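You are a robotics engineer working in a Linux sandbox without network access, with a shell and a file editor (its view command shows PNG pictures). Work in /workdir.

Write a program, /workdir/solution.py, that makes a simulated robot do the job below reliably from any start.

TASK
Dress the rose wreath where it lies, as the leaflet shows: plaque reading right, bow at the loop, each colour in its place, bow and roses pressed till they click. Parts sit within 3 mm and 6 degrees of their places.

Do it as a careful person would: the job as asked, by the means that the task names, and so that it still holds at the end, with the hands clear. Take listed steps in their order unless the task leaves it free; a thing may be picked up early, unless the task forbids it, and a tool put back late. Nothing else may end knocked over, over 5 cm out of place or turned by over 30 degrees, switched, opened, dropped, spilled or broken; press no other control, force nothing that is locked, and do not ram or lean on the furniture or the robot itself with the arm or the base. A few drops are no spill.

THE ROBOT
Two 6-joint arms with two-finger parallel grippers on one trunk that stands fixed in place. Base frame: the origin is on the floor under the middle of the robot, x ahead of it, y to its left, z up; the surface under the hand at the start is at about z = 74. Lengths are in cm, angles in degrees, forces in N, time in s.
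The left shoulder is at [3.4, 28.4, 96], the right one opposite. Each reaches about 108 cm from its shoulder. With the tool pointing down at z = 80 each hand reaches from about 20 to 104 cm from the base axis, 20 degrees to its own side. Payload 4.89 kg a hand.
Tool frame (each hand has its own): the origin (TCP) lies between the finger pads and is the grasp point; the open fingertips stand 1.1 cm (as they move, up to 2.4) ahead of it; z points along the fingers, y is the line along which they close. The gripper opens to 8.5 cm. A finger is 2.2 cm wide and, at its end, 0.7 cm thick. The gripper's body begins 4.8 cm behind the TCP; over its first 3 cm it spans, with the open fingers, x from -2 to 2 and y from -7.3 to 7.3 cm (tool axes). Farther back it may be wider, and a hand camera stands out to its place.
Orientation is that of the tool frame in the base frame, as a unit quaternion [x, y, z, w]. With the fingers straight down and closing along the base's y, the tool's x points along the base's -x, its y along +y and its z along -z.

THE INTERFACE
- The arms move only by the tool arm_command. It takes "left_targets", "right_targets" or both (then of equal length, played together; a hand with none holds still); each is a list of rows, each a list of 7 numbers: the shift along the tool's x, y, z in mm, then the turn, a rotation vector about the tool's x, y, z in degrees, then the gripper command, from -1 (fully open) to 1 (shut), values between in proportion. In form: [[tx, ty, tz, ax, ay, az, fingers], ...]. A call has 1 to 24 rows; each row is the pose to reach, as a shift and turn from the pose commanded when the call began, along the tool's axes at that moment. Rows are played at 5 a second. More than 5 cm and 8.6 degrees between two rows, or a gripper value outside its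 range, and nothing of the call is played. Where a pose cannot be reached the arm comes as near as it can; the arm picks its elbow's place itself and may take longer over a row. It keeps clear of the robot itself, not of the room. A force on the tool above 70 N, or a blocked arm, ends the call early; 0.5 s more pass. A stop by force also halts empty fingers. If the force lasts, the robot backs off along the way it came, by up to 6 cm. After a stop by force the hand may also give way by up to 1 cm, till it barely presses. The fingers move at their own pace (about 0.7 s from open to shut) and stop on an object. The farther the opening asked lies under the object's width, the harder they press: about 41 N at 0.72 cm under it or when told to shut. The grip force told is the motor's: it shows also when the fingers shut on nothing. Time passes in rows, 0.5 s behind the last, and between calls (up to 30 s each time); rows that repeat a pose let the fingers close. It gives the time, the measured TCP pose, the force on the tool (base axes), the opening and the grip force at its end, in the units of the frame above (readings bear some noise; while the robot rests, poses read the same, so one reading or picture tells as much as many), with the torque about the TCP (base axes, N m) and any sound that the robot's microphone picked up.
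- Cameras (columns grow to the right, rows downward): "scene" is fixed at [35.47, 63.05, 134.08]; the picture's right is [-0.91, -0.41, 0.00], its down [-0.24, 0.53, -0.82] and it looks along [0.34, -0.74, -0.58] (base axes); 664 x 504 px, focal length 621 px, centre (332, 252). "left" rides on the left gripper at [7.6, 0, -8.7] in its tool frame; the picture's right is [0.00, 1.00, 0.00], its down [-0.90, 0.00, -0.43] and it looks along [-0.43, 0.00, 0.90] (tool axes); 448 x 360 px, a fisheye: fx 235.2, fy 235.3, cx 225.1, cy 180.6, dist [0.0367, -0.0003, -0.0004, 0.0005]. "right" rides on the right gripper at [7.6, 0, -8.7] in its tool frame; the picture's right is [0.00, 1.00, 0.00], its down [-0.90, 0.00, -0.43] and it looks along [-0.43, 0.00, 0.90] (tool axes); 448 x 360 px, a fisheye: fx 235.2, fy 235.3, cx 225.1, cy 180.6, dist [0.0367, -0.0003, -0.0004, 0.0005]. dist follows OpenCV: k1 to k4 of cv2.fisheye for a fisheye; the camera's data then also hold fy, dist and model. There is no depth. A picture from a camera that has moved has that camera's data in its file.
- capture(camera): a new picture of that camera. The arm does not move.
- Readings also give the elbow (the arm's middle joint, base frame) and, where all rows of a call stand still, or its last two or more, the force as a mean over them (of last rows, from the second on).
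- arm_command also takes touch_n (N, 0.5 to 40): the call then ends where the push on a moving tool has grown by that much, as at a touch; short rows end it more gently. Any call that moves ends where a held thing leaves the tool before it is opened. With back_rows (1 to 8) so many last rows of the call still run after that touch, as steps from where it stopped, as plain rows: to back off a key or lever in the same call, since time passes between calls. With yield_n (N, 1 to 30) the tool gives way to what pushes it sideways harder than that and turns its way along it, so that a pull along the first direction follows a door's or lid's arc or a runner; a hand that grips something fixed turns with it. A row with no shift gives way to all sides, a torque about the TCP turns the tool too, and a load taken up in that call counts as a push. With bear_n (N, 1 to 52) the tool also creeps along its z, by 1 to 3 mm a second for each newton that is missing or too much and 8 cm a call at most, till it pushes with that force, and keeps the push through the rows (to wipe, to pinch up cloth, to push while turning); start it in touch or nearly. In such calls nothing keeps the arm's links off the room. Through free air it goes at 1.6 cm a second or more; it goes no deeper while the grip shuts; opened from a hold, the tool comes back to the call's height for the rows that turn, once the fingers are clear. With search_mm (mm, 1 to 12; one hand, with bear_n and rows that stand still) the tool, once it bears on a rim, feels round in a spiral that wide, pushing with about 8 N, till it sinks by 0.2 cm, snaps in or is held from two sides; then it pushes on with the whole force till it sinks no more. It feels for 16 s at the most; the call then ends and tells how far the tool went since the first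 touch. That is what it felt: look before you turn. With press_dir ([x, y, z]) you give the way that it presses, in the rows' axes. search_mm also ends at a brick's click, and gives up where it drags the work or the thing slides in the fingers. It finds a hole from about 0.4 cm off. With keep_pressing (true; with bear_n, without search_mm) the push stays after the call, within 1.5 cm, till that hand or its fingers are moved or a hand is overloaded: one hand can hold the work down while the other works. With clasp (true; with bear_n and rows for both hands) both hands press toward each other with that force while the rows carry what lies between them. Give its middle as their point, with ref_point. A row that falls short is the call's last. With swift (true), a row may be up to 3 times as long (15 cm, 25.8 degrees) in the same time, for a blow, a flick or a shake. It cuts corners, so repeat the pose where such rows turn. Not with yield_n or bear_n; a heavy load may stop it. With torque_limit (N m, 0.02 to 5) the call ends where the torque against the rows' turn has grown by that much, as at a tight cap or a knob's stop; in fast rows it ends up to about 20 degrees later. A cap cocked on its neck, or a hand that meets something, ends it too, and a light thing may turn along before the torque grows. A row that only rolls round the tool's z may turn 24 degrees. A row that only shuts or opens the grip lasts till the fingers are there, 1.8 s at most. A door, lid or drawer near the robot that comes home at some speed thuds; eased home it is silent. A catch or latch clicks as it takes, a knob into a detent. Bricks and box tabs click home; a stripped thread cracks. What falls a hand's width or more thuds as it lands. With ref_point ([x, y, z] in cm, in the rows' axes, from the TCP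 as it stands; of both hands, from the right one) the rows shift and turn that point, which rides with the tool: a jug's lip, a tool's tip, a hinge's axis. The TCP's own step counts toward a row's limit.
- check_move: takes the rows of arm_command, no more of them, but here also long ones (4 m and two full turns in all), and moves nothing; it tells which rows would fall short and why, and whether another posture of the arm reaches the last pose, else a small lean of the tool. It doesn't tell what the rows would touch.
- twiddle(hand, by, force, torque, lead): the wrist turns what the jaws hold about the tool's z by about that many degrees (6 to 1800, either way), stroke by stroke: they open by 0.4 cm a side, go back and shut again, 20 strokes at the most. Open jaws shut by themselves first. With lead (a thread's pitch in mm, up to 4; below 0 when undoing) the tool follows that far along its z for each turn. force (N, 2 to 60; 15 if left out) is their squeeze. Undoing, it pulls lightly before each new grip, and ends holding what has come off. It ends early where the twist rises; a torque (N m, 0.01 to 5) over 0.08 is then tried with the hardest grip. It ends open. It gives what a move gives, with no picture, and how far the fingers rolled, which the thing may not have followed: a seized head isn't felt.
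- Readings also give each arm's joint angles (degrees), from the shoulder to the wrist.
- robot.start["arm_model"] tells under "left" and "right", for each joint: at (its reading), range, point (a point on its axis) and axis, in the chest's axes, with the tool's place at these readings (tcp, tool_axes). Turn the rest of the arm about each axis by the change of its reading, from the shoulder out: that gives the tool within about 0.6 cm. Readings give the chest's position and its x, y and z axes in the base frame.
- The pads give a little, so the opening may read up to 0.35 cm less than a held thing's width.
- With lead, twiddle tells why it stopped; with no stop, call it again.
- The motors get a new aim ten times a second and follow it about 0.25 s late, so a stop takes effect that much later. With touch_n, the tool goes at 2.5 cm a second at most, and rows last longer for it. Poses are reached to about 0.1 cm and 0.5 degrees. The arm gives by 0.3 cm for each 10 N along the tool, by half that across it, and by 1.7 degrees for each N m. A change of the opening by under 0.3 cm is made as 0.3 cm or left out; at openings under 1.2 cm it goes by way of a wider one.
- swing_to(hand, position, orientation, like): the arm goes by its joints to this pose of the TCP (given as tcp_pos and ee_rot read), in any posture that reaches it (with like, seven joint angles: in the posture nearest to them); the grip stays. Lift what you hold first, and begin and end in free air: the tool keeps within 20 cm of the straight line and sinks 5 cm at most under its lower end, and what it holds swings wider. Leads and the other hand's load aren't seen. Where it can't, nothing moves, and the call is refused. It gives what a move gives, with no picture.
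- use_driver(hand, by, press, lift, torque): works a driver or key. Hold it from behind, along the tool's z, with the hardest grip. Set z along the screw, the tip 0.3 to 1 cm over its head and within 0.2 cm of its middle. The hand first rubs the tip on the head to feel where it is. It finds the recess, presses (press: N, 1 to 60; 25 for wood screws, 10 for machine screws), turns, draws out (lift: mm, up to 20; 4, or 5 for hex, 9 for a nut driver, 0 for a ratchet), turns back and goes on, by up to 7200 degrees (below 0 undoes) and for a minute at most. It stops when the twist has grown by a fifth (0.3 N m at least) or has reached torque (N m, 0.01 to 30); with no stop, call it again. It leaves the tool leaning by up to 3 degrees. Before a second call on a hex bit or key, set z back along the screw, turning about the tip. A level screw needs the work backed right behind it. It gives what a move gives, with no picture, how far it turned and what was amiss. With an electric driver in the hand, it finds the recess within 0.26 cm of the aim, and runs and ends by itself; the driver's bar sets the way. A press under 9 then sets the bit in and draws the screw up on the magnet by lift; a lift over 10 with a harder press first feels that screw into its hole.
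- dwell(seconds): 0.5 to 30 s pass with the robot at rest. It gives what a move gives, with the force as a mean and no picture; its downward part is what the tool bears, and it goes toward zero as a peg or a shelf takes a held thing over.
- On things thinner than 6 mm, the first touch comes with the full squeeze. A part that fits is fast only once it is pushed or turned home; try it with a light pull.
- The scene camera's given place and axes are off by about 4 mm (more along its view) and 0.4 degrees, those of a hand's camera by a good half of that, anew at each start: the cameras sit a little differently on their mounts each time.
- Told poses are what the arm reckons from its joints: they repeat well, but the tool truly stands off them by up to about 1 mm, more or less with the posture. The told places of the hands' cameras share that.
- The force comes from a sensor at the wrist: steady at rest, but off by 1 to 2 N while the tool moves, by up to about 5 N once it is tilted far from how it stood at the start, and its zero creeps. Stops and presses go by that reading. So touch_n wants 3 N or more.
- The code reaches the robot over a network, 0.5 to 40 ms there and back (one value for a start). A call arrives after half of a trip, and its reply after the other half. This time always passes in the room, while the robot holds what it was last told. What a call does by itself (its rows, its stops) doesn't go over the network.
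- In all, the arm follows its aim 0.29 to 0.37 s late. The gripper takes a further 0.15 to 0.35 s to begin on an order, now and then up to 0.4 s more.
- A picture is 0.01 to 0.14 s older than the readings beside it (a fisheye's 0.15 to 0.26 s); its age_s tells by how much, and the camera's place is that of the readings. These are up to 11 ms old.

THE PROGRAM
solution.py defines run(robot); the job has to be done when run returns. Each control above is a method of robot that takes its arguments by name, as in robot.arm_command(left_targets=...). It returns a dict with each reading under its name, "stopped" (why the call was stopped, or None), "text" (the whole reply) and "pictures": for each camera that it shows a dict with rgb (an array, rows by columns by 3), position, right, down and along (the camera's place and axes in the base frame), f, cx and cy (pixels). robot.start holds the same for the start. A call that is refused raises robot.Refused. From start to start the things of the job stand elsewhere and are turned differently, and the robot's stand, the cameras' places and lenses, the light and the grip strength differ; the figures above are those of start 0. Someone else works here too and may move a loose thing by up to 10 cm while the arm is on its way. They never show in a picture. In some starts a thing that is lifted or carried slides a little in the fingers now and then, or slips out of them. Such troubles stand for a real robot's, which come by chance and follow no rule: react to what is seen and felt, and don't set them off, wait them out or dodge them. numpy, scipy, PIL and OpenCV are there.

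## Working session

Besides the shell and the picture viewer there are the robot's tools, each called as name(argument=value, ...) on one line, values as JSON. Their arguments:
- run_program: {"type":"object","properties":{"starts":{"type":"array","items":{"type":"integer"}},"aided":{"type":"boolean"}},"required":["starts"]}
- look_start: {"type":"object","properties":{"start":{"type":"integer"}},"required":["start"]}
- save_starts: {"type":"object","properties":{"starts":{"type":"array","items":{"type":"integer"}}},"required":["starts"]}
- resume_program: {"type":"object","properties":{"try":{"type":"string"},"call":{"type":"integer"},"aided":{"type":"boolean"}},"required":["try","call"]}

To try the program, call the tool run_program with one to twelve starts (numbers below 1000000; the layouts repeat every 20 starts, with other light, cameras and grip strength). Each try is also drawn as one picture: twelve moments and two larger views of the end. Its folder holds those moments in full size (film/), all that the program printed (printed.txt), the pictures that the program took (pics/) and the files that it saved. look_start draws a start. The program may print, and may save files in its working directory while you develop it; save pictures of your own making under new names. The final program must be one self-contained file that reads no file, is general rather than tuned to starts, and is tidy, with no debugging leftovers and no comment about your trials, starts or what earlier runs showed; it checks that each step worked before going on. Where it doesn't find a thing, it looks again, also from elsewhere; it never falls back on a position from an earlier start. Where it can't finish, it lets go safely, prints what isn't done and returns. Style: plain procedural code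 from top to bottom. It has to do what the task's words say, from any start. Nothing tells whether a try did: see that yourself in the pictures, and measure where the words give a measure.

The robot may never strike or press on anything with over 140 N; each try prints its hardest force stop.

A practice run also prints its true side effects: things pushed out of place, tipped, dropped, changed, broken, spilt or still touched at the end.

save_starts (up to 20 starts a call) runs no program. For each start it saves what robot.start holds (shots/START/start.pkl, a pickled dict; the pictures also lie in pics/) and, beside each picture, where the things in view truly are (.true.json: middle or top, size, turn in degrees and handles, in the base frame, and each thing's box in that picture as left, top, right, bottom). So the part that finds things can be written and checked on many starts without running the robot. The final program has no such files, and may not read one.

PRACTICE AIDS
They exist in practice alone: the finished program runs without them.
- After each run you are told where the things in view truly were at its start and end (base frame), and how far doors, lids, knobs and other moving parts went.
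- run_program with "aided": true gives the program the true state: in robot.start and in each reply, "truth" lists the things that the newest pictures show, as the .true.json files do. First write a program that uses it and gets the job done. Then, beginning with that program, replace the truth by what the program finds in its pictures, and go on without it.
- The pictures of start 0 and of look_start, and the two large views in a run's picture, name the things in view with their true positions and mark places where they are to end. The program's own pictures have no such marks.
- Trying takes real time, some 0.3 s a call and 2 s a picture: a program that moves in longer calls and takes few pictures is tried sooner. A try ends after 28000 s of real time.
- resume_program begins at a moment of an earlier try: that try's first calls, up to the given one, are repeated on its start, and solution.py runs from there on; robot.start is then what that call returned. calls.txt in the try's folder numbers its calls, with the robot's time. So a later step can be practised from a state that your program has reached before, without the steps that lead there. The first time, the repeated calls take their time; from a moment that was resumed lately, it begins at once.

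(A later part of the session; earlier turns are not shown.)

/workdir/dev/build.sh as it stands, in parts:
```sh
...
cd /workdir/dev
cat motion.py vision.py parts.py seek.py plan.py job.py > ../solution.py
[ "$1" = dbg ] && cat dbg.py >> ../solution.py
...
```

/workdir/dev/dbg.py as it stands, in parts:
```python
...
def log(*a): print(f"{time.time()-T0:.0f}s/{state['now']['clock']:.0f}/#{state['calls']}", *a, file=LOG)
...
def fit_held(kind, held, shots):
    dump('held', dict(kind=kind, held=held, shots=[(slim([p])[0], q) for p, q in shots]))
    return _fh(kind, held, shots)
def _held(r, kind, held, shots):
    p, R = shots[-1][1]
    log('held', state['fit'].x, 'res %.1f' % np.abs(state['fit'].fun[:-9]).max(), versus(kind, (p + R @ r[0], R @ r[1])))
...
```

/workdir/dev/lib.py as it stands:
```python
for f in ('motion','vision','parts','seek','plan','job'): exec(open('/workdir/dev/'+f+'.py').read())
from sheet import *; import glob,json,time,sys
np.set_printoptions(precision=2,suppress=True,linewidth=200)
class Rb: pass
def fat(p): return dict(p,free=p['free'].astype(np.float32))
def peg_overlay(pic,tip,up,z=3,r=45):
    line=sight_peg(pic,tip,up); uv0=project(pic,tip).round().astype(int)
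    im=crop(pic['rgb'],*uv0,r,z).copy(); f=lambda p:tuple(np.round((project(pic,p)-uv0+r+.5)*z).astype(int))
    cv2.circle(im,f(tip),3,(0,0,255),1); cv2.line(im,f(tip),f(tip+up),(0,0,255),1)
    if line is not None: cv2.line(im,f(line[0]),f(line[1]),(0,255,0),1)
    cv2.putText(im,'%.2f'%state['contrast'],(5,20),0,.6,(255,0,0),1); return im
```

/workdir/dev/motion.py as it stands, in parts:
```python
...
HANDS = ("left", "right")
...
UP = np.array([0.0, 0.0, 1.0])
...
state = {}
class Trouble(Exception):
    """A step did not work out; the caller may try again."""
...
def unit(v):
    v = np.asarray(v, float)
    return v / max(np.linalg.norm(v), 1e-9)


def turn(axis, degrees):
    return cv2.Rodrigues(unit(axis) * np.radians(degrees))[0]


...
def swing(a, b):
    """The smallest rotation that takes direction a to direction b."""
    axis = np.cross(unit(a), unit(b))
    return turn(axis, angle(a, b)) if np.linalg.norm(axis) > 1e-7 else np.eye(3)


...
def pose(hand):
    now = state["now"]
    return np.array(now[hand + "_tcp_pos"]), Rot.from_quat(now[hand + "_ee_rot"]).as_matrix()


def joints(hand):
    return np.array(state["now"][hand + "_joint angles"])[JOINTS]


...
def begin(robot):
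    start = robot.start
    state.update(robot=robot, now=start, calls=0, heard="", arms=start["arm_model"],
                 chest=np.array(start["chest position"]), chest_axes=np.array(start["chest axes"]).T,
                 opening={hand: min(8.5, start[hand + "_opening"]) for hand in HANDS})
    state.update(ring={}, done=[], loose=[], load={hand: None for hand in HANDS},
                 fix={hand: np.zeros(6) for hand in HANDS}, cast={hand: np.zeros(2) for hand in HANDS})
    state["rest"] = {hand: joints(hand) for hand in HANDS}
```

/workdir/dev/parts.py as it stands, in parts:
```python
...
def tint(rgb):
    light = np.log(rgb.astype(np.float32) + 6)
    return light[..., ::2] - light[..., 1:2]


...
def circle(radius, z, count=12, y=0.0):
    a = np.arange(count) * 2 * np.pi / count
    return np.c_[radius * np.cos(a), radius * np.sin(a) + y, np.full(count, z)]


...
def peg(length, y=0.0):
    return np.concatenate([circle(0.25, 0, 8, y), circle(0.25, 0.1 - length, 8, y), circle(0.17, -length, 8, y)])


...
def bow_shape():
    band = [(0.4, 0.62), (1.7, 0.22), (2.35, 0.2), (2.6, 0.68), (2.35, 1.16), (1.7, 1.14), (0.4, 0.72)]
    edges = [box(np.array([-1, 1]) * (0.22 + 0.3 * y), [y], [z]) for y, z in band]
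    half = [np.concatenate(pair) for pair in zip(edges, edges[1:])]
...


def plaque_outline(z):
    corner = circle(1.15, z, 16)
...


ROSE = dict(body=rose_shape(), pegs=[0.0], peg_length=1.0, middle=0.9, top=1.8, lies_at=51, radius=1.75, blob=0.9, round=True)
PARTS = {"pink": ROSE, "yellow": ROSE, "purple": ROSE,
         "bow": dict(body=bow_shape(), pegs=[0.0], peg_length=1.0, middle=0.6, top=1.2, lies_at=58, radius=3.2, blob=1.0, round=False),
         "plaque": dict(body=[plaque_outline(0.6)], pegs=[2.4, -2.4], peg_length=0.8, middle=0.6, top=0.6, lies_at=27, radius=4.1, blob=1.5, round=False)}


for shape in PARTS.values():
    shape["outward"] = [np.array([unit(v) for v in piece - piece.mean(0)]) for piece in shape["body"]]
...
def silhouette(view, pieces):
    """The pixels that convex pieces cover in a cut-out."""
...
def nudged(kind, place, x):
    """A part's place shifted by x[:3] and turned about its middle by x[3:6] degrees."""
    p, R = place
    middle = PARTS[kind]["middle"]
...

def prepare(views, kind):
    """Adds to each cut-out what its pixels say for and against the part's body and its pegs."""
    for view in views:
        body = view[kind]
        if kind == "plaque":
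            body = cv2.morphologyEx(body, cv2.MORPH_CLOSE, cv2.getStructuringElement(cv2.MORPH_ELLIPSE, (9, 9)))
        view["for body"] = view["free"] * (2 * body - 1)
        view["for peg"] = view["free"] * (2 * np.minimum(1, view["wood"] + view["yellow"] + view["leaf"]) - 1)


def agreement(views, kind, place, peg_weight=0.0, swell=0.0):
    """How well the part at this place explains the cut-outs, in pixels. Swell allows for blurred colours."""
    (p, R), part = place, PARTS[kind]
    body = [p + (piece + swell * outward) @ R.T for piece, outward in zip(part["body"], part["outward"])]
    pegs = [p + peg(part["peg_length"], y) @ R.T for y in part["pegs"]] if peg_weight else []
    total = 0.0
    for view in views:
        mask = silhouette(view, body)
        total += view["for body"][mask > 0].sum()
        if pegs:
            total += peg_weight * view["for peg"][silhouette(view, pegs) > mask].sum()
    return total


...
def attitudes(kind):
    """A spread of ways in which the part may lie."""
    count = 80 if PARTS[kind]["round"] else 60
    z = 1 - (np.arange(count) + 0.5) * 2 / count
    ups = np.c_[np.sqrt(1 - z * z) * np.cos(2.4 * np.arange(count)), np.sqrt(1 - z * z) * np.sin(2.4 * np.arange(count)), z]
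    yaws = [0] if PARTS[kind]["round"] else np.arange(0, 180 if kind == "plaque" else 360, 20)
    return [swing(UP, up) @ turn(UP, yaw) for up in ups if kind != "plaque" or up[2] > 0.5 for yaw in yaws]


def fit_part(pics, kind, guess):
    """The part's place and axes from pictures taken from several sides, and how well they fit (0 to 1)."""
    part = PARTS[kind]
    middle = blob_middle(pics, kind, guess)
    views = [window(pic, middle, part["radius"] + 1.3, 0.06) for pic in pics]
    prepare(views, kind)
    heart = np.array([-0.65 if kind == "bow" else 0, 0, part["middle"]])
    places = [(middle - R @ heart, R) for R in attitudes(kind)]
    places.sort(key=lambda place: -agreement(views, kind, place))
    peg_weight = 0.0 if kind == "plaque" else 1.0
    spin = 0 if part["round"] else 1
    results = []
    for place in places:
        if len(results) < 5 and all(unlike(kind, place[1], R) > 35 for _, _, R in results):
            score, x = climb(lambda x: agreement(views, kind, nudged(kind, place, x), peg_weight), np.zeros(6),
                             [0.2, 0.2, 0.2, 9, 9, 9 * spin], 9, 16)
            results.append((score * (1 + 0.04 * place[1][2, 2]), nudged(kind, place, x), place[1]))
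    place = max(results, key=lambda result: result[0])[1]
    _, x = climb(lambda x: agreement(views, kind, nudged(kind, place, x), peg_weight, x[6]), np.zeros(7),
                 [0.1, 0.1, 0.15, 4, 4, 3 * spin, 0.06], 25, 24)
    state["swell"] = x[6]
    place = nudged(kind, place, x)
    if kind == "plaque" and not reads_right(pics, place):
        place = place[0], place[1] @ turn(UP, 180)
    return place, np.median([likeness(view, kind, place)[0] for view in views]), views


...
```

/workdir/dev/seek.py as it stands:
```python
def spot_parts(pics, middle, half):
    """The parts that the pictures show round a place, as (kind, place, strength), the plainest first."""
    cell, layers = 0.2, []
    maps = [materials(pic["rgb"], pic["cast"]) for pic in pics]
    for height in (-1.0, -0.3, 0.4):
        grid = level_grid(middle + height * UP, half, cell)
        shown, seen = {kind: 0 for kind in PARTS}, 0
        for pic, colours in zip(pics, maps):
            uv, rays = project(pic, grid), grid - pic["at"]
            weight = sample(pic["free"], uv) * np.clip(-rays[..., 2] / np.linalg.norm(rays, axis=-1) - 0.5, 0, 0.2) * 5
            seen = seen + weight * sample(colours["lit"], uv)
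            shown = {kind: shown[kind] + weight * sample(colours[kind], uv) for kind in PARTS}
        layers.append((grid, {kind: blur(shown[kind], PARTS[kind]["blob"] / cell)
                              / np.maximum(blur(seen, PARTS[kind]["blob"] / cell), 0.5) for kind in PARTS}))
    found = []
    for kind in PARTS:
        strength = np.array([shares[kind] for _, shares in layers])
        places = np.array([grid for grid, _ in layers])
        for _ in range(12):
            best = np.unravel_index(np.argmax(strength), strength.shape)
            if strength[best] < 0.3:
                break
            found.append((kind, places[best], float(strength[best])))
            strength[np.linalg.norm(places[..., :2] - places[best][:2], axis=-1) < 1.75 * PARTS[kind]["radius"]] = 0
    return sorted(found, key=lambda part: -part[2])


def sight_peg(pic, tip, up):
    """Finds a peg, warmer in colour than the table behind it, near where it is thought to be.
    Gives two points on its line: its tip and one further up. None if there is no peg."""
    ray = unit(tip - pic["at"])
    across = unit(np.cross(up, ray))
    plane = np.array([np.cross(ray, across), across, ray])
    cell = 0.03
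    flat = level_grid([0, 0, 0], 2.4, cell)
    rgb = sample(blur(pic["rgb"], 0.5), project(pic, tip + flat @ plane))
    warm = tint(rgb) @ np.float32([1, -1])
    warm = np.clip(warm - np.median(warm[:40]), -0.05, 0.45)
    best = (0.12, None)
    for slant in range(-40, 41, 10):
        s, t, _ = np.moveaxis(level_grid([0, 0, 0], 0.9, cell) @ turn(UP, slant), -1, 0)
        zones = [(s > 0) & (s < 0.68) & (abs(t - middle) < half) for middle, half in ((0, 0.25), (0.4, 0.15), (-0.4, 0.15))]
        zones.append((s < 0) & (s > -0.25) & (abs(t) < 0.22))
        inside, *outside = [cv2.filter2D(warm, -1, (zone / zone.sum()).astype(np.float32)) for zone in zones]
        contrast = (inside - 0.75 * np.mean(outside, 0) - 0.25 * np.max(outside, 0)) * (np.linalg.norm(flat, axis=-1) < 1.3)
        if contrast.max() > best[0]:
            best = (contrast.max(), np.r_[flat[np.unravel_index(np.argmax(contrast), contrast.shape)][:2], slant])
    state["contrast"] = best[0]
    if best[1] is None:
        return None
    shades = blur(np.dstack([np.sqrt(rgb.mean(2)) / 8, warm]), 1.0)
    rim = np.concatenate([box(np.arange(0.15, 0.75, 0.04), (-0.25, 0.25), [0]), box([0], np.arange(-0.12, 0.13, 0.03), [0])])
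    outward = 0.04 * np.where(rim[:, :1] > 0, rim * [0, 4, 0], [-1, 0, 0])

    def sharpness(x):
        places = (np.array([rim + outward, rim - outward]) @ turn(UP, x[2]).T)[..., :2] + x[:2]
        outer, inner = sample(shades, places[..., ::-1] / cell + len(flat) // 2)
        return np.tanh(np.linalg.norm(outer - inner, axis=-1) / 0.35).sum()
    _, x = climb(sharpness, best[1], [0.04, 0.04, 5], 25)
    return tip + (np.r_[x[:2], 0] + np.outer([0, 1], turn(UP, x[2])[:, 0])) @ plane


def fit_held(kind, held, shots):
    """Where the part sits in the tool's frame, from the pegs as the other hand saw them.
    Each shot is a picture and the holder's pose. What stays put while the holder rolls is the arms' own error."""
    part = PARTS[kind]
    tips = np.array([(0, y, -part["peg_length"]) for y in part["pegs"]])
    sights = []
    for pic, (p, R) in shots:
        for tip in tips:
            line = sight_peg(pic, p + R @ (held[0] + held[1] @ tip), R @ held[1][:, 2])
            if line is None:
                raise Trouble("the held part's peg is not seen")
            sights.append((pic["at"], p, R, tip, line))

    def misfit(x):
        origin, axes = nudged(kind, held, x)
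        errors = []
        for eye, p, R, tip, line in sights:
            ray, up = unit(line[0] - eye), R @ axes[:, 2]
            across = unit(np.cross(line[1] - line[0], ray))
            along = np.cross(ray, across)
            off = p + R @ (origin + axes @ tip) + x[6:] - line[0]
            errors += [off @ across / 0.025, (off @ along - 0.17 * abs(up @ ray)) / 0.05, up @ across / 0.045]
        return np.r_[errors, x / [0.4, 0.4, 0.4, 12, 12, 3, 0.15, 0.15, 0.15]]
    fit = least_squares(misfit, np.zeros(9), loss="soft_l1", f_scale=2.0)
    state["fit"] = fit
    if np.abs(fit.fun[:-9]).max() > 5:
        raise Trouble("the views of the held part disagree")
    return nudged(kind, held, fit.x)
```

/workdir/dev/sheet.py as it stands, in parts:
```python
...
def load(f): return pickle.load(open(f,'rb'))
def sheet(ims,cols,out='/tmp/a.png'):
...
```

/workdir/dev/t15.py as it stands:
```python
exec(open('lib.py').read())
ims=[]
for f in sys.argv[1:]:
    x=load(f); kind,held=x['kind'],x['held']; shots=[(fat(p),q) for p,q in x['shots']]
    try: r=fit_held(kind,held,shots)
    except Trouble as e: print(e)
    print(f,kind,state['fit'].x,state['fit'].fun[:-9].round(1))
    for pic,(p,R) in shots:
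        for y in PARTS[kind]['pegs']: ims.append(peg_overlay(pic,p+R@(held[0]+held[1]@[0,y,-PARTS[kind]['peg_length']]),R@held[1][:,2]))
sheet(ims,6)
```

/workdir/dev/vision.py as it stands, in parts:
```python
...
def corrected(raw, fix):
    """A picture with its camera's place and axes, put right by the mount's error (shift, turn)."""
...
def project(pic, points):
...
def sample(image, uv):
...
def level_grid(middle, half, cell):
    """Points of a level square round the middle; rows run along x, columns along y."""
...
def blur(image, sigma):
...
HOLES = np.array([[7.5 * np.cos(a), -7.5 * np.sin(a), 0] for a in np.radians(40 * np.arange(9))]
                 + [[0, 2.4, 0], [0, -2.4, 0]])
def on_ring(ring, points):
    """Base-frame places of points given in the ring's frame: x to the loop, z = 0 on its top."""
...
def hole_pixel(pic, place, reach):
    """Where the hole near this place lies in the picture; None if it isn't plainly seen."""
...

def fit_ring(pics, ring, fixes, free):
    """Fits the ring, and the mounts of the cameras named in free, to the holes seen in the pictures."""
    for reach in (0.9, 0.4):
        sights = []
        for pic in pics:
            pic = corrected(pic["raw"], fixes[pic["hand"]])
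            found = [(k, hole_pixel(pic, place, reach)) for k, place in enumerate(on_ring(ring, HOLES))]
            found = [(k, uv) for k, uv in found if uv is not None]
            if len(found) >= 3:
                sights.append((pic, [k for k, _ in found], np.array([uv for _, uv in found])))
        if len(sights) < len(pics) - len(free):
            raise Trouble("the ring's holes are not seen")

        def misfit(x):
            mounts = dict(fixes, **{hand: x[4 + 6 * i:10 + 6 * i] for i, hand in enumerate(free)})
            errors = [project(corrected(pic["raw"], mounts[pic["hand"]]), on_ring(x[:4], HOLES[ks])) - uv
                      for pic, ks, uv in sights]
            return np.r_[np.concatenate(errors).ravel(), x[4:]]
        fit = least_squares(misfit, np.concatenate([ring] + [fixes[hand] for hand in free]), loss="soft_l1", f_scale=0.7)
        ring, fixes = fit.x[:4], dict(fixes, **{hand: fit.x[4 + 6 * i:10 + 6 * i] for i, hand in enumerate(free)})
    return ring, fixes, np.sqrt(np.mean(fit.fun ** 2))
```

```bash
cd /workdir/dev; mkdir -p old; cp motion.py vision.py parts.py seek.py plan.py job.py dbg.py old/
python3 - <<'E'
def edit(f, *pairs):
    s=open(f).read()
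    for a,b in pairs:
        assert s.count(a)==1,(f,a,s.count(a))
        s=s.replace(a,b)
    open(f,'w').write(s)

edit('motion.py',
('''    state.update(ring={}, done=[], loose=[], load''','''    state.update(ring={}, done=[], loose=[], tried=[], load'''),
('''    state["rest"] = {hand: joints(hand) for hand in HANDS}
''','''    state.update(rest={hand: joints(hand) for hand in HANDS}, home={hand: pose(hand) for hand in HANDS})
'''))

s=open('vision.py').read()
s=s[:s.index('def fit_ring')]+'''def fit_ring(pics, ring):
    """Fits the ring's place and turn, at its given height, and the camera's mount to the holes in the pictures."""
    x = np.r_[ring, np.zeros(6)]
    for reach in (0.9, 0.4):
        sights = [(pic["raw"], hole, hole_pixel(corrected(pic["raw"], x[4:]), on_ring(x[:4], hole), reach))
                  for pic in pics for hole in HOLES]
        sights = [sight for sight in sights if sight[2] is not None]
        if len(sights) < len(HOLES):
            return ring, np.zeros(6), np.inf

        def misfit(x):
            errors = [project(corrected(raw, x[4:]), on_ring(x[:4], hole)) - uv for raw, hole, uv in sights]
            return np.r_[np.ravel(errors), 100 * (x[2] - ring[2]), x[4:]]
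        fit = least_squares(misfit, x, loss="soft_l1", f_scale=0.7)
        x = fit.x
    return x[:4], x[4:], np.sqrt(np.mean(fit.fun ** 2))
'''
open('vision.py','w').write(s)

edit('parts.py',
('''PARTS = {"pink": ROSE, "yellow": ROSE, "purple": ROSE,
         "bow": dict(body=bow_shape(), pegs=[0.0], peg_length=1.0, middle=0.6, top=1.2, lies_at=58, radius=3.2, blob=1.0, round=False),
         "plaque": dict(body=[plaque_outline(0.6)], pegs=[2.4, -2.4], peg_length=0.8, middle=0.6, top=0.6, lies_at=27, radius=4.1, blob=1.5, round=False)}


for shape''','''BOW = dict(body=bow_shape(), pegs=[0.0], peg_length=1.0, middle=0.6, top=1.2, lies_at=58, radius=3.2, blob=1.0, round=False)
PLAQUE = dict(body=[plaque_outline(0.6)], pegs=[2.4, -2.4], peg_length=0.8, middle=0.6, top=0.6, lies_at=27, radius=4.1,
              blob=1.5, round=False)
# Each kind goes by the name of the material that it shows; "wood" is the plaque lying on its face.
PARTS = {"pink": ROSE, "yellow": ROSE, "purple": ROSE, "bow": BOW, "plaque": PLAQUE,
         "wood": dict(PLAQUE, body=[np.concatenate([plaque_outline(0), plaque_outline(0.6)])], middle=0.3)}
for shape'''),
('''        view["for body"] = view["free"] * (2 * body - 1)
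        view["for peg"] = view["free"] * (2 * np.minimum(1, view["wood"] + view["yellow"] + view["leaf"]) - 1)
''','''        view["for body"] = view["free"] * (2 * body + PARTS[kind]["round"] * view["leaf"] - 1)
        view["for peg"] = view["free"] * (2 * (view["wood"] + view["yellow"] + view["leaf"]) - 1)
        view["for underside"] = view["free"] * (2 * (view["wood"] + view["leaf"]) - 1) - view["for body"]
'''),
('''def agreement(views, kind, place, peg_weight=0.0, swell=0.0):''','''def agreement(views, kind, place, swell=0.0):'''),
('''    pegs = [p + peg(part["peg_length"], y) @ R.T for y in part["pegs"]] if peg_weight else []
    total = 0.0
''','''    stem = [p + piece @ R.T for piece in [peg(part["peg_length"])] + part["round"] * [circle(0.65, 0)]]
    total = 0.0
'''),
('''        if pegs:
            total += peg_weight * view["for peg"][silhouette(view, pegs) > mask].sum()
''','''        if len(part["pegs"]) == 1:
            shown = silhouette(view, stem)
            total += view["for peg"][shown > mask].sum()
            if (view["at"] - p) @ R[:, 2] < 0:
                total += view["for underside"][shown & mask > 0].sum()
'''),
('''    yaws = [0] if PARTS[kind]["round"] else np.arange(0, 180 if kind == "plaque" else 360, 20)
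    return [swing(UP, up) @ turn(UP, yaw) for up in ups if kind != "plaque" or up[2] > 0.5 for yaw in yaws]
''','''    yaws = [0] if PARTS[kind]["round"] else np.arange(0, 360 if kind == "bow" else 180, 20)
    ups = ups[{"plaque": z > 0.2, "wood": z < -0.2}.get(kind, z < 1)]
    return [swing(UP, up) @ turn(UP, yaw) for up in ups for yaw in yaws]
'''),
('''    peg_weight = 0.0 if kind == "plaque" else 1.0
''',''),
('''nudged(kind, place, x), peg_weight), np.zeros(6),''','''nudged(kind, place, x)), np.zeros(6),'''),
('''nudged(kind, place, x), peg_weight, x[6])''','''nudged(kind, place, x), x[6])'''),
('''    state["swell"] = x[6]
''',''),
('''for view in views]), views
''','''for view in views])
'''))

s=open('seek.py').read()
a=s.index('    found = []\n'); b=s.index('def sight_peg')
s=s[:a]+'''    found, places = [], np.array([grid for grid, _ in layers])
    for kind in PARTS:
        strength = np.array([shares[kind] for _, shares in layers])
        strength[:, strength.max(0) < cv2.dilate(strength.max(0), np.ones((9, 9)))] = 0
        for _ in range(12):
            best = np.unravel_index(np.argmax(strength), strength.shape)
            if strength[best] < (0.55 if kind == "wood" else 0.28):
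                break
            found.append((kind, places[best], float(strength[best])))
            strength[np.linalg.norm(places[..., :2] - places[best][:2], axis=-1) < 1.5 * PARTS[kind]["radius"]] = 0
    return [(kind, p) for kind, p, _ in sorted(found, key=lambda part: -part[2])]


'''+s[b:]
s=s.replace("as (kind, place, strength), the","as (kind, place), the")
open('seek.py','w').write(s)
edit('seek.py',
('''    warm = tint(rgb) @ np.float32([1, -1])
    warm = np.clip(warm - np.median(warm[:40]), -0.05, 0.45)
    best = (0.12, None)
''','''    red, blue = np.moveaxis(tint(rgb) - np.median(tint(rgb[:40]), (0, 1)), -1, 0)
    warm = np.clip(np.min([1.6 * red, -blue, 4 * red + blue + 0.1], 0), -0.02, 0.25)
    best = (0.06, None)
'''),
('''np.sqrt(rgb.mean(2)) / 8, warm]''','''np.sqrt(rgb.mean(2)) / 8, 1.6 * warm]'''),
('''            if line is None:
                raise Trouble("the held part's peg is not seen")
            sights.append((pic["at"], p, R, tip, line))
''','''            if line is not None:
                sights.append((pic["at"], p, R, tip, line))
'''),
('''    fit = least_squares(misfit, np.zeros(9), loss="soft_l1", f_scale=2.0)
    state["fit"] = fit
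    if np.abs(fit.fun[:-9]).max() > 5:
        raise Trouble("the views of the held part disagree")
    return nudged(kind, held, fit.x)
''','''    while len(sights) >= 2 + len(tips):
        fit = least_squares(misfit, np.zeros(9), loss="soft_l1", f_scale=2.0)
        state["fit"] = fit
        errors = np.abs(fit.fun[:-9]).reshape(-1, 3).max(1)
        if errors.max() < 4:
            return nudged(kind, held, fit.x)
        del sights[np.argmax(errors)]
    return None
'''),
('''    """Where the part sits in the tool's frame, from the pegs as the other hand saw them.
''','''    """Where the part sits in the tool's frame, from the pegs as the other hand saw them; None if the views disagree.
'''))
E
cat > t19.py <<'E'
exec(open('lib.py').read())
ims=[]
for f in sorted(glob.glob('../runs/009*/*_held.pkl')):
    x=load(f); kind,held=x['kind'],x['held']; shots=[(fat(p),q) for p,q in x['shots']]
    r=fit_held(kind,held,shots); res=np.abs(state['fit'].fun[:-9])
    cs=[]
    for pic,(p,R) in shots:
        for y in PARTS[kind]['pegs']:
            im=peg_overlay(pic,p+R@(held[0]+held[1]@[0,y,-PARTS[kind]['peg_length']]),R@held[1][:,2]); cs.append(state['contrast'])
            if r is None or res.max()>2.5: ims.append(im)
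    print(f[12:-9],kind[:3],'OK' if r else 'FAIL',state['fit'].x[[0,1,2,3,4,6]],'%.1f'%res.max(),'%.2f'%min(cs))
if ims: sheet(ims[:24],6)
E
python3 t19.py
```

```text
start0/0041 pla OK [-0.05  0.02 -0.16  0.2  -0.86 -0.04] 1.7 0.13
start0/0140 bow OK [ 0.05  0.03  0.13 -0.85  0.74 -0.22] 0.4 0.12
start0/0174 pin OK [-0.02 -0.    0.04 -0.77  0.75 -0.25] 0.2 0.15
start0/0204 pin FAIL [-0.07 -0.12 -0.68 -1.58 13.18 -0.29] 15.9 0.07
start0/0234 pin OK [ 0.09 -0.   -0.07 -3.03 -0.39 -0.25] 0.5 0.17
start0/0265 yel OK [-0.05 -0.08 -0.34 -4.71  1.51 -0.08] 0.5 0.09
start0/0322 yel OK [ 0.02 -0.24 -0.41  2.16 -7.53 -0.07] 2.1 0.09
start0/0485 pur FAIL [-0.66  0.31  1.17 -8.05 31.75  0.25] 27.1 0.09
start0/0508 pur OK [ 0.14 -0.07 -0.1   4.58 -2.91 -0.08] 1.9 0.07
start0/0532 pur FAIL [-0.   -0.74  0.13 19.29  3.29 -0.2 ] 23.8 0.09
start0/0558 pur OK [ 0.05  0.15 -0.01  1.83  4.33 -0.02] 0.9 0.07
start0/0583 pur FAIL [ -0.11   0.56   0.03 -11.24   8.51   0.06] 21.8 0.09
start0/0608 pur FAIL [ 0.01  0.03 -0.16  1.55  2.98 -0.14] 27.9 0.11
start0/0634 pur FAIL [ 0.18  0.62 -0.07 -0.66 -2.29  0.36] 31.5 0.09
start0/0660 pur FAIL [-0.01 -0.48 -0.09 12.41  0.9  -0.25] 29.6 0.09
start0/0686 pur FAIL [0.29 0.02 0.39 6.82 5.3  0.02] 20.6 0.09
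start0/0712 pur FAIL [-0.03 -0.41 -0.06  9.26  2.14 -0.26] 29.1 0.11
start1/0040 pla OK [ 0.08 -0.04  0.04 -0.28 -0.01 -0.12] 0.6 0.16
start1/0075 bow OK [-0.05 -0.03  0.09  2.62  0.74 -0.04] 0.2 0.15
start1/0110 pin OK [-0.02 -0.04 -0.    1.94  0.76 -0.04] 0.8 0.15
start1/0139 pin OK [-0.06 -0.03 -0.07  0.65  1.74 -0.14] 1.2 0.08
start1/0163 pin OK [-0.12  0.02 -0.04  3.21  6.15 -0.15] 1.0 0.07
start1/0188 pin FAIL [-0.1  -0.07 -0.16  0.67 -4.96 -0.13] 5.2 0.08
start1/0213 pin OK [-0.04 -0.   -0.12  4.8  -0.31 -0.17] 1.0 0.07
start1/0238 pin OK [-0.06 -0.03 -0.09 -2.11 -1.86 -0.12] 1.1 0.07
start1/0263 pin OK [ 0.03 -0.12 -0.1   7.35 -3.93 -0.17] 1.7 0.07
start1/0287 pin OK [-0.12 -0.06 -0.06  7.08  1.5  -0.15] 1.0 0.08
start1/0312 pin OK [-0.13  0.   -0.01 -1.67 -0.29 -0.14] 1.5 0.07
start1/0338 pin OK [-0.03 -0.03 -0.06  8.82  0.15 -0.19] 1.4 0.07
start1/0362 yel OK [ 0.34  0.   -0.01 -9.03 -2.41 -0.12] 0.3 0.14
start1/0393 yel FAIL [-0.02 -0.06 -0.19  3.02 -1.2  -0.03] 4.3 0.14
start1/0424 yel OK [ 0.02 -0.02 -0.05 -0.88 -3.4  -0.13] 1.7 0.17
start1/0453 pur FAIL [-0.03 -0.13 -0.05 -0.85  1.28 -0.13] 4.1 0.13
start1/0476 pur OK [-0.03 -0.26 -0.11  5.41  0.96 -0.11] 2.3 0.13
start1/0499 pur OK [-0.03 -0.24 -0.03  4.33  1.69 -0.11] 2.3 0.13
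start1/0522 pur OK [ 0.05 -0.18 -0.04 -1.22 -1.54 -0.08] 0.9 0.12
start1/0545 pur OK [ 0.02 -0.33 -0.06  4.16  2.21 -0.14] 2.5 0.13
start1/0568 pur OK [ 0.06 -0.05 -0.17  0.   -1.84 -0.07] 1.0 0.12
start1/0591 pur FAIL [ 0.01 -0.17 -0.05  3.18  0.88 -0.15] 4.9 0.14
start1/0615 pur OK [ 0.26 -0.04  0.01  1.34 -9.91 -0.07] 0.3 0.14
start1/0639 pur OK [-0.03 -0.11 -0.    2.99  1.26 -0.11] 3.2 0.14
start1/0663 pur OK [-0.1  -0.17  0.02  4.84  4.06 -0.12] 3.5 0.14
start13/0041 pla OK [-0.07  0.02 -0.11 -0.03 -1.42 -0.13] 2.2 0.18
start13/0076 bow OK [-0.01 -0.02  0.03  3.92 -0.19 -0.14] 0.7 0.13
start13/0110 pin OK [ 0.   -0.03 -0.01  1.77 -2.   -0.13] 0.6 0.19
start13/0140 pin OK [ 0.05  0.03 -0.12 -0.26 -0.69 -0.15] 0.2 0.11
start13/0170 pin OK [ 0.02 -0.02 -0.03 -0.13  2.08 -0.14] 0.4 0.20
start13/0198 yel OK [-0.   -0.02 -0.23 -0.11 -0.07 -0.13] 0.1 0.20
start13/0227 yel OK [ 0.   -0.01 -0.01  1.12 -0.19 -0.14] 0.6 0.18
start13/0262 yel OK [-0.05 -0.07 -0.23 -1.12 -0.05 -0.18] 0.4 0.14
start13/0293 pur OK [ 0.03 -0.01  0.02 -1.46  0.2  -0.14] 0.5 0.19
start13/0323 pur OK [-0.03 -0.02 -0.04 -0.17 -0.9  -0.13] 0.8 0.19
```

View /tmp/a.png

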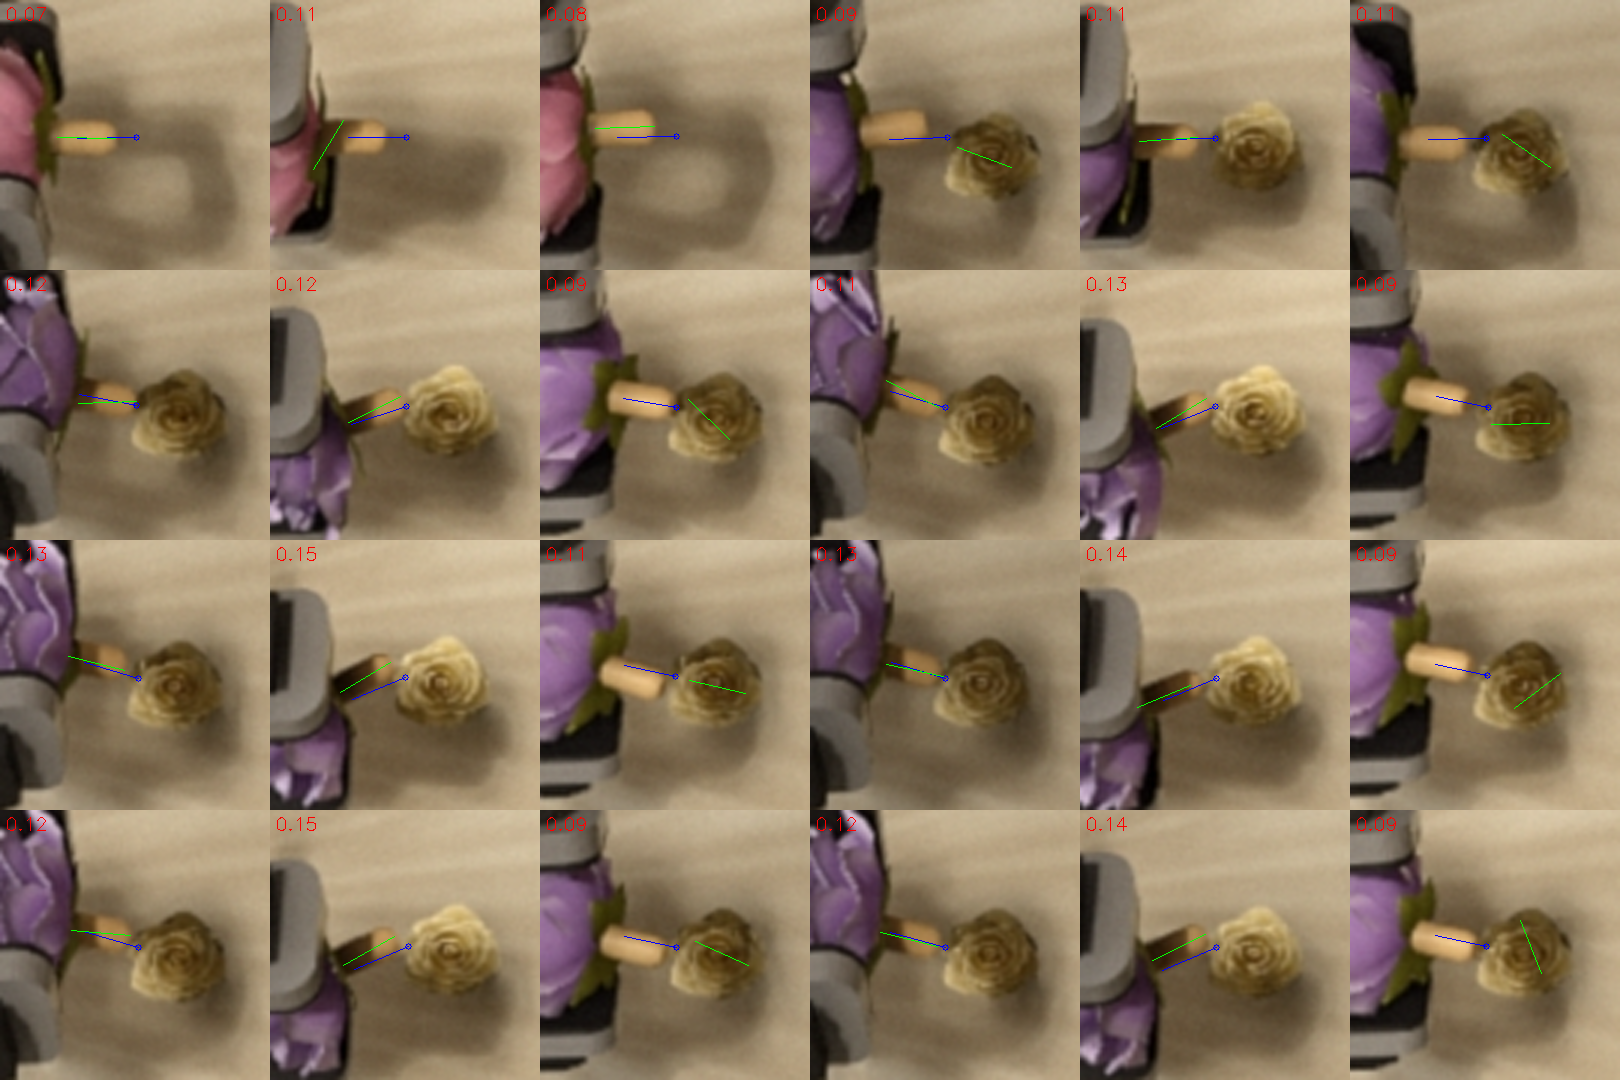

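```bash
cd /workdir/dev; python3 - <<'E'
s=open('seek.py').read()
a=s.index('    best = (0.06, None)'); b=s.index('    rim = np.concatenate')
s=s[:a]+'''    shades = blur(np.dstack([np.sqrt(rgb.mean(2)) / 8, warm]), 1.0)
    slopes = np.stack(np.gradient(shades, cell, axis=(0, 1)), -1)
    best = (0.12, None)
    for slant in range(-40, 41, 8):
        s, t, _ = np.moveaxis(level_grid([0, 0, 0], 0.9, cell) @ turn(UP, slant), -1, 0)
        ends, sides = np.moveaxis(np.tanh(np.linalg.norm(slopes @ turn(UP, slant)[:2, :2], axis=2) / 1.2), -1, 0)
        flanks = [mean_over(sides - 0.7 * ends, (abs(s - 0.37) < 0.25) & (abs(t - edge) < 0.04)) for edge in (-0.25, 0.25)]
        inside = (abs(s - 0.4) < 0.25) & (abs(t) < 0.11)
        contrast = (np.minimum(*flanks) + 0.5 * mean_over(ends - 0.7 * sides, (abs(s) < 0.04) & (abs(t) < 0.15))
                    - 0.7 * mean_over(sides, inside) + 2 * mean_over(warm, inside)
                    - 2 * mean_over(warm, (abs(s + 0.25) < 0.12) & (abs(t) < 0.2)))
        contrast *= np.clip(mean_over(warm, inside) / 0.1, 0, 1) * (np.linalg.norm(flat, axis=-1) < 1.3)
        if contrast.max() > best[0]:
            best = (contrast.max(), np.r_[flat[np.unravel_index(np.argmax(contrast), contrast.shape)][:2], slant])
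    state["contrast"] = best[0]
    if best[1] is None:
        return None
'''+s[b:]
s=s.replace('''def sight_peg(pic, tip, up):
    """Finds a peg, warmer in colour than the table behind it, near where it is thought to be.''','''def mean_over(image, zone):
    return cv2.filter2D(image, -1, zone / zone.sum())


def sight_peg(pic, tip, up):
    """Finds a peg near where it is thought to be, by its straight flanks and its colour, warmer than the table's.''')
open('seek.py','w').write(s)
E
time python3 t19.py
```

```text
start0/0041 pla OK [-0.06  0.02 -0.16  0.27 -1.16 -0.04] 1.8 0.82
start0/0140 bow OK [ 0.05  0.02  0.13  0.33  0.56 -0.2 ] 0.8 0.83
start0/0174 pin OK [-0.03  0.    0.03 -1.15  1.14 -0.24] 0.2 1.26
start0/0204 pin OK [-0.04 -0.03 -0.33 -2.91  0.76 -0.08] 0.4 0.81
start0/0234 pin OK [ 0.06  0.   -0.08 -3.06  0.62 -0.24] 0.4 1.29
start0/0265 yel OK [-0.02 -0.06 -0.34 -5.39  0.74 -0.09] 0.9 0.87
start0/0322 yel OK [  0.06  -0.27  -0.49   3.76 -10.25  -0.06] 2.1 0.86
start0/0485 pur FAIL [ 0.06 -0.02 -0.32 -5.02  2.87 -0.14] 18.8 0.71
start0/0508 pur FAIL [  0.92  -1.03   0.13  44.26 -17.17  -0.11] 6.5 0.82
start0/0532 pur FAIL [ 0.12 -0.29 -0.16  9.84 -2.48 -0.08] 5.2 0.82
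start0/0558 pur OK [ 0.12  0.07 -0.08  4.    0.95 -0.04] 1.0 0.85
start0/0583 pur FAIL [-0.42  0.23 -0.24 -6.22 10.53 -0.05] 6.0 0.72
start0/0608 pur OK [ 0.05 -0.05 -0.34 10.33 -2.97 -0.05] 3.0 0.78
start0/0634 pur FAIL [-0.08 -0.07 -0.37  1.61 -2.47 -0.04] 4.4 0.85
start0/0660 pur FAIL [ -0.67   0.9    0.55 -29.18  36.74   0.01] 6.5 0.83
start0/0686 pur FAIL [ -0.56   0.76   0.47 -27.12  33.49  -0.02] 5.5 0.82
start0/0712 pur FAIL [ -0.69   0.94   0.67 -31.43  39.34   0.02] 6.8 0.86
start1/0040 pla OK [ 0.07 -0.01  0.   -0.31  1.59 -0.14] 3.0 1.20
start1/0075 bow OK [-0.05 -0.03  0.02  2.38  0.97 -0.05] 4.0 0.76
start1/0110 pin OK [-0.   -0.05 -0.02  2.67  0.02 -0.04] 0.7 1.01
start1/0139 pin FAIL [-0.03 -0.08 -0.13  2.67 -0.56 -0.14] 6.5 0.91
start1/0163 pin FAIL [-0.13  0.02 -0.09  3.09  5.21 -0.14] 7.3 0.80
start1/0188 pin FAIL [-0.09 -0.04 -0.17 -0.4  -5.41 -0.11] 5.5 0.80
start1/0213 pin FAIL [-0.06 -0.07 -0.19  7.52 -0.67 -0.16] 6.0 0.88
start1/0238 pin FAIL [ -0.61   0.51   0.35 -22.78  23.99  -0.08] 5.2 0.77
start1/0263 pin FAIL [-0.02 -0.13 -0.16  7.46 -2.94 -0.16] 6.6 0.84
start1/0287 pin FAIL [-0.14 -0.09 -0.11  8.11  1.15 -0.14] 5.2 0.82
start1/0312 pin FAIL [  0.51  -0.38  -0.17  11.69 -17.73  -0.23] 20.7 0.80
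start1/0338 pin FAIL [-0.07 -0.03 -0.12  8.25  0.33 -0.18] 6.1 0.87
start1/0362 yel OK [ 0.33  0.03 -0.01 -8.95 -1.16 -0.12] 0.4 1.09
start1/0393 yel FAIL [-0.07  0.03 -0.4  -0.5   0.32 -0.04] 5.6 0.92
start1/0424 yel OK [-0.03 -0.1  -0.05  1.66 -1.3  -0.14] 2.5 1.22
start1/0453 pur OK [-0.06 -0.16 -0.05  0.8   1.6  -0.1 ] 1.5 1.09
start1/0476 pur OK [-0.06 -0.25 -0.1   4.56  1.89 -0.12] 1.6 1.16
start1/0499 pur OK [ 0.02 -0.25 -0.03  4.36 -0.35 -0.12] 2.1 1.14
start1/0522 pur OK [ 0.01 -0.17 -0.04 -1.52  0.03 -0.08] 0.8 1.14
start1/0545 pur OK [ 0.04 -0.32 -0.07  4.01  1.18 -0.14] 2.0 1.12
start1/0568 pur OK [ 0.11  0.01 -0.17 -1.39 -4.1  -0.07] 1.5 1.11
start1/0591 pur OK [-0.07 -0.26 -0.04  6.61  2.99 -0.15] 3.5 1.13
start1/0615 pur OK [  0.27  -0.09   0.01   3.38 -11.07  -0.07] 0.6 1.09
start1/0639 pur OK [-0.03 -0.1  -0.    2.64  0.95 -0.11] 2.3 1.12
start1/0663 pur OK [-0.14 -0.19  0.02  5.18  4.96 -0.13] 3.1 1.11
start13/0041 pla OK [-0.08  0.03 -0.12 -0.2  -1.87 -0.12] 2.4 0.97
start13/0076 bow FAIL [-0.04 -0.02 -0.    4.02  1.68 -0.12] 4.2 0.97
start13/0110 pin OK [ 0.   -0.03 -0.02  1.73 -2.02 -0.13] 0.7 1.24
start13/0140 pin OK [ 0.04  0.02 -0.13 -0.25 -0.25 -0.17] 0.4 1.02
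start13/0170 pin FAIL [ 0.07 -0.02 -0.08  0.12  0.25 -0.14] 4.2 1.37
start13/0198 yel OK [ 0.02 -0.04 -0.23  0.73 -0.79 -0.13] 0.1 1.44
start13/0227 yel OK [-0.02  0.04 -0.08  1.4   1.79 -0.14] 3.9 1.33
start13/0262 yel OK [-0.04 -0.08 -0.24 -0.32  0.05 -0.17] 0.5 1.09
start13/0293 pur OK [ 0.04 -0.01 -0.   -1.82 -0.15 -0.13] 0.5 1.25
start13/0323 pur OK [-0.05 -0.03 -0.05  0.43 -0.4  -0.13] 0.6 1.31
real	1m20.274s
user	1m19.301s
sys	0m0.223s
```

```bash
cd /workdir/dev; sed -i 's/state\[.fit.\].fun\[:-9\].round(1))/state["fit"].fun[:-9].round(1))/' t15.py; python3 t15.py ../runs/009_start1/{0139,0163,0238,0312,0393}_held.pkl ../runs/009_start13/{0076,0170}_held.pkl ../runs/009_start0/0485_held.pkl
```

```text
../runs/009_start1/0139_held.pkl pink [-0.03 -0.08 -0.13  2.67 -0.56  0.   -0.14  0.01  0.03] [ 0.1  0.5 -0.7  0.4 -6.5 -0.4  0.1  2.2 -0.1]
../runs/009_start1/0163_held.pkl pink [-0.13  0.02 -0.09  3.09  5.21 -0.   -0.14  0.02  0.03] [ 0.2  1.4 -0.   0.5 -7.3 -0.5  0.2  1.  -0.6]
../runs/009_start1/0238_held.pkl pink [ -0.61   0.51   0.35 -22.78  23.99   0.01  -0.08   0.04  -0.03] [ 1.2  0.8  4.8  0.4 -5.2  4.3 -0.  -0.1  1.5]
../runs/009_start1/0312_held.pkl pink [  0.51  -0.38  -0.17  11.69 -17.73   0.01  -0.23  -0.     0.03] [ -0.1   2.6  -1.    1.3  -0.1 -20.7   0.1   0.5  -1.5]
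../runs/009_start1/0393_held.pkl yellow [-0.07  0.03 -0.4  -0.5   0.32 -0.   -0.04  0.01  0.06] [-0.  -1.5 -0.2 -0.   5.6 -0.   0.  -0.9  0.4]
../runs/009_start13/0076_held.pkl bow [-0.04 -0.02 -0.    4.02  1.68  0.   -0.12 -0.02  0.01] [-0.1 -4.2 -0.3 -0.   0.8  0.2 -0.1  1.2 -0.2]
../runs/009_start13/0170_held.pkl pink [ 0.07 -0.02 -0.08  0.12  0.25 -0.   -0.14 -0.01  0.02] [-0.1  1.1  0.1 -0.   0.9  0.4 -0.  -4.2  0.1]
../runs/009_start0/0485_held.pkl purple [ 0.06 -0.02 -0.32 -5.02  2.87 -0.   -0.14 -0.02  0.04] [  0.1   0.   -1.4   0.2  -0.1 -18.8   0.    0.2  -0.6]
```

View /tmp/a.png

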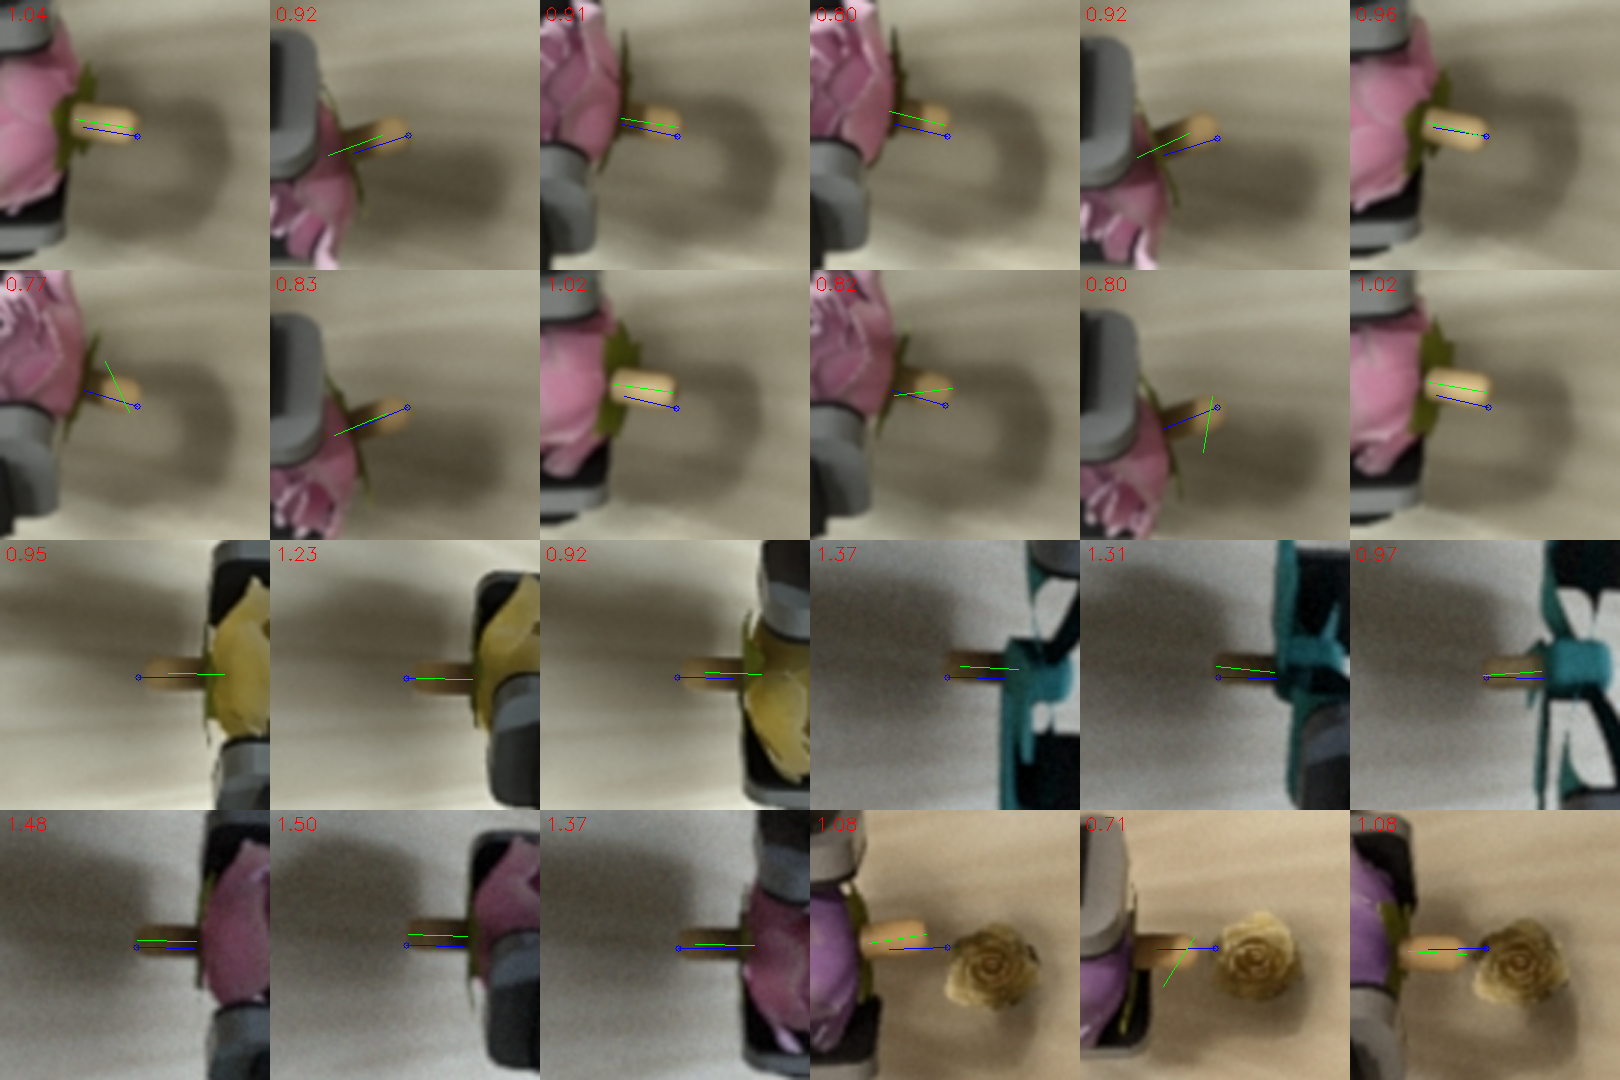

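```bash
cd /workdir/dev; cat > t18.py <<'E'
exec(open('lib.py').read())
ims=[]
for f in ['009_start1/0139','009_start1/0238','009_start1/0393','009_start0/0204','009_start0/0485','009_start13/0170','009_start13/0041','009_start13/0076']:
    x=load(f'../runs/{f}_held.pkl'); kind,held=x['kind'],x['held']
    for pic,(p,R) in x['shots'][:2]:
        tip=p+R@(held[0]+held[1]@[0,PARTS[kind]['pegs'][0],-PARTS[kind]['peg_length']]); up=R@held[1][:,2]
        ray = unit(tip - pic["at"]); across = unit(np.cross(up, ray)); plane = np.array([np.cross(ray, across), across, ray])
        flat = level_grid([0, 0, 0], 2.4, .03); rgb = sample(blur(pic["rgb"], 0.5), project(pic, tip + flat @ plane))
        t=tint(rgb); L=np.log(rgb.mean(2)+6); d=t-np.median(t[:40].reshape(-1,2),0)
        A=np.c_[L[:60].ravel(),np.ones(60*161)]; k=np.linalg.lstsq(A,t[:60].reshape(-1,2),rcond=None)[0]; print(k[0])
        lo=np.percentile(L[:60],2)
        e=t-np.maximum(L,lo-.2)[...,None]*k[0]-k[1]
        g=lambda a:np.uint8(np.dstack([np.clip(a*800+50,0,255)]*3))
        m=lambda d:np.minimum(d[...,0]*1.6,np.minimum(-d[...,1],4*d[...,0]+d[...,1]+.1))
        sc=np.zeros((161,161,3),np.uint8); w=(t[...,0]-t[...,1]); w0=np.median(w[:40]); L0=np.median(L[:40])
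        for sl,c in (((slice(0,60),slice(None)),(255,255,255)),((slice(75,120),slice(55,105)),(255,120,0))):
            u=np.clip((L[sl]-L0)*70+110,0,160).astype(int); v=np.clip(140-(w[sl]-w0)*180,0,160).astype(int); sc[v,u]=c
        ims+=[np.uint8(rgb),g(m(d)),g(m(e)),sc]
sheet(ims,8)
E
python3 t18.py | tr '\n' ' '
```

```text
[-0.07  0.13] [-0.08  0.14] [-0.07  0.13] [-0.08  0.14] [-0.08  0.17] [-0.09  0.16] [-0.1   0.15] [-0.11  0.17] [-0.16  0.48] [-0.15  0.43] [-0.1   0.18] [-0.1   0.18] [ 0.02 -0.03] [-0.14  0.11] [-0.1   0.19] [-0.1   0.18] 
```

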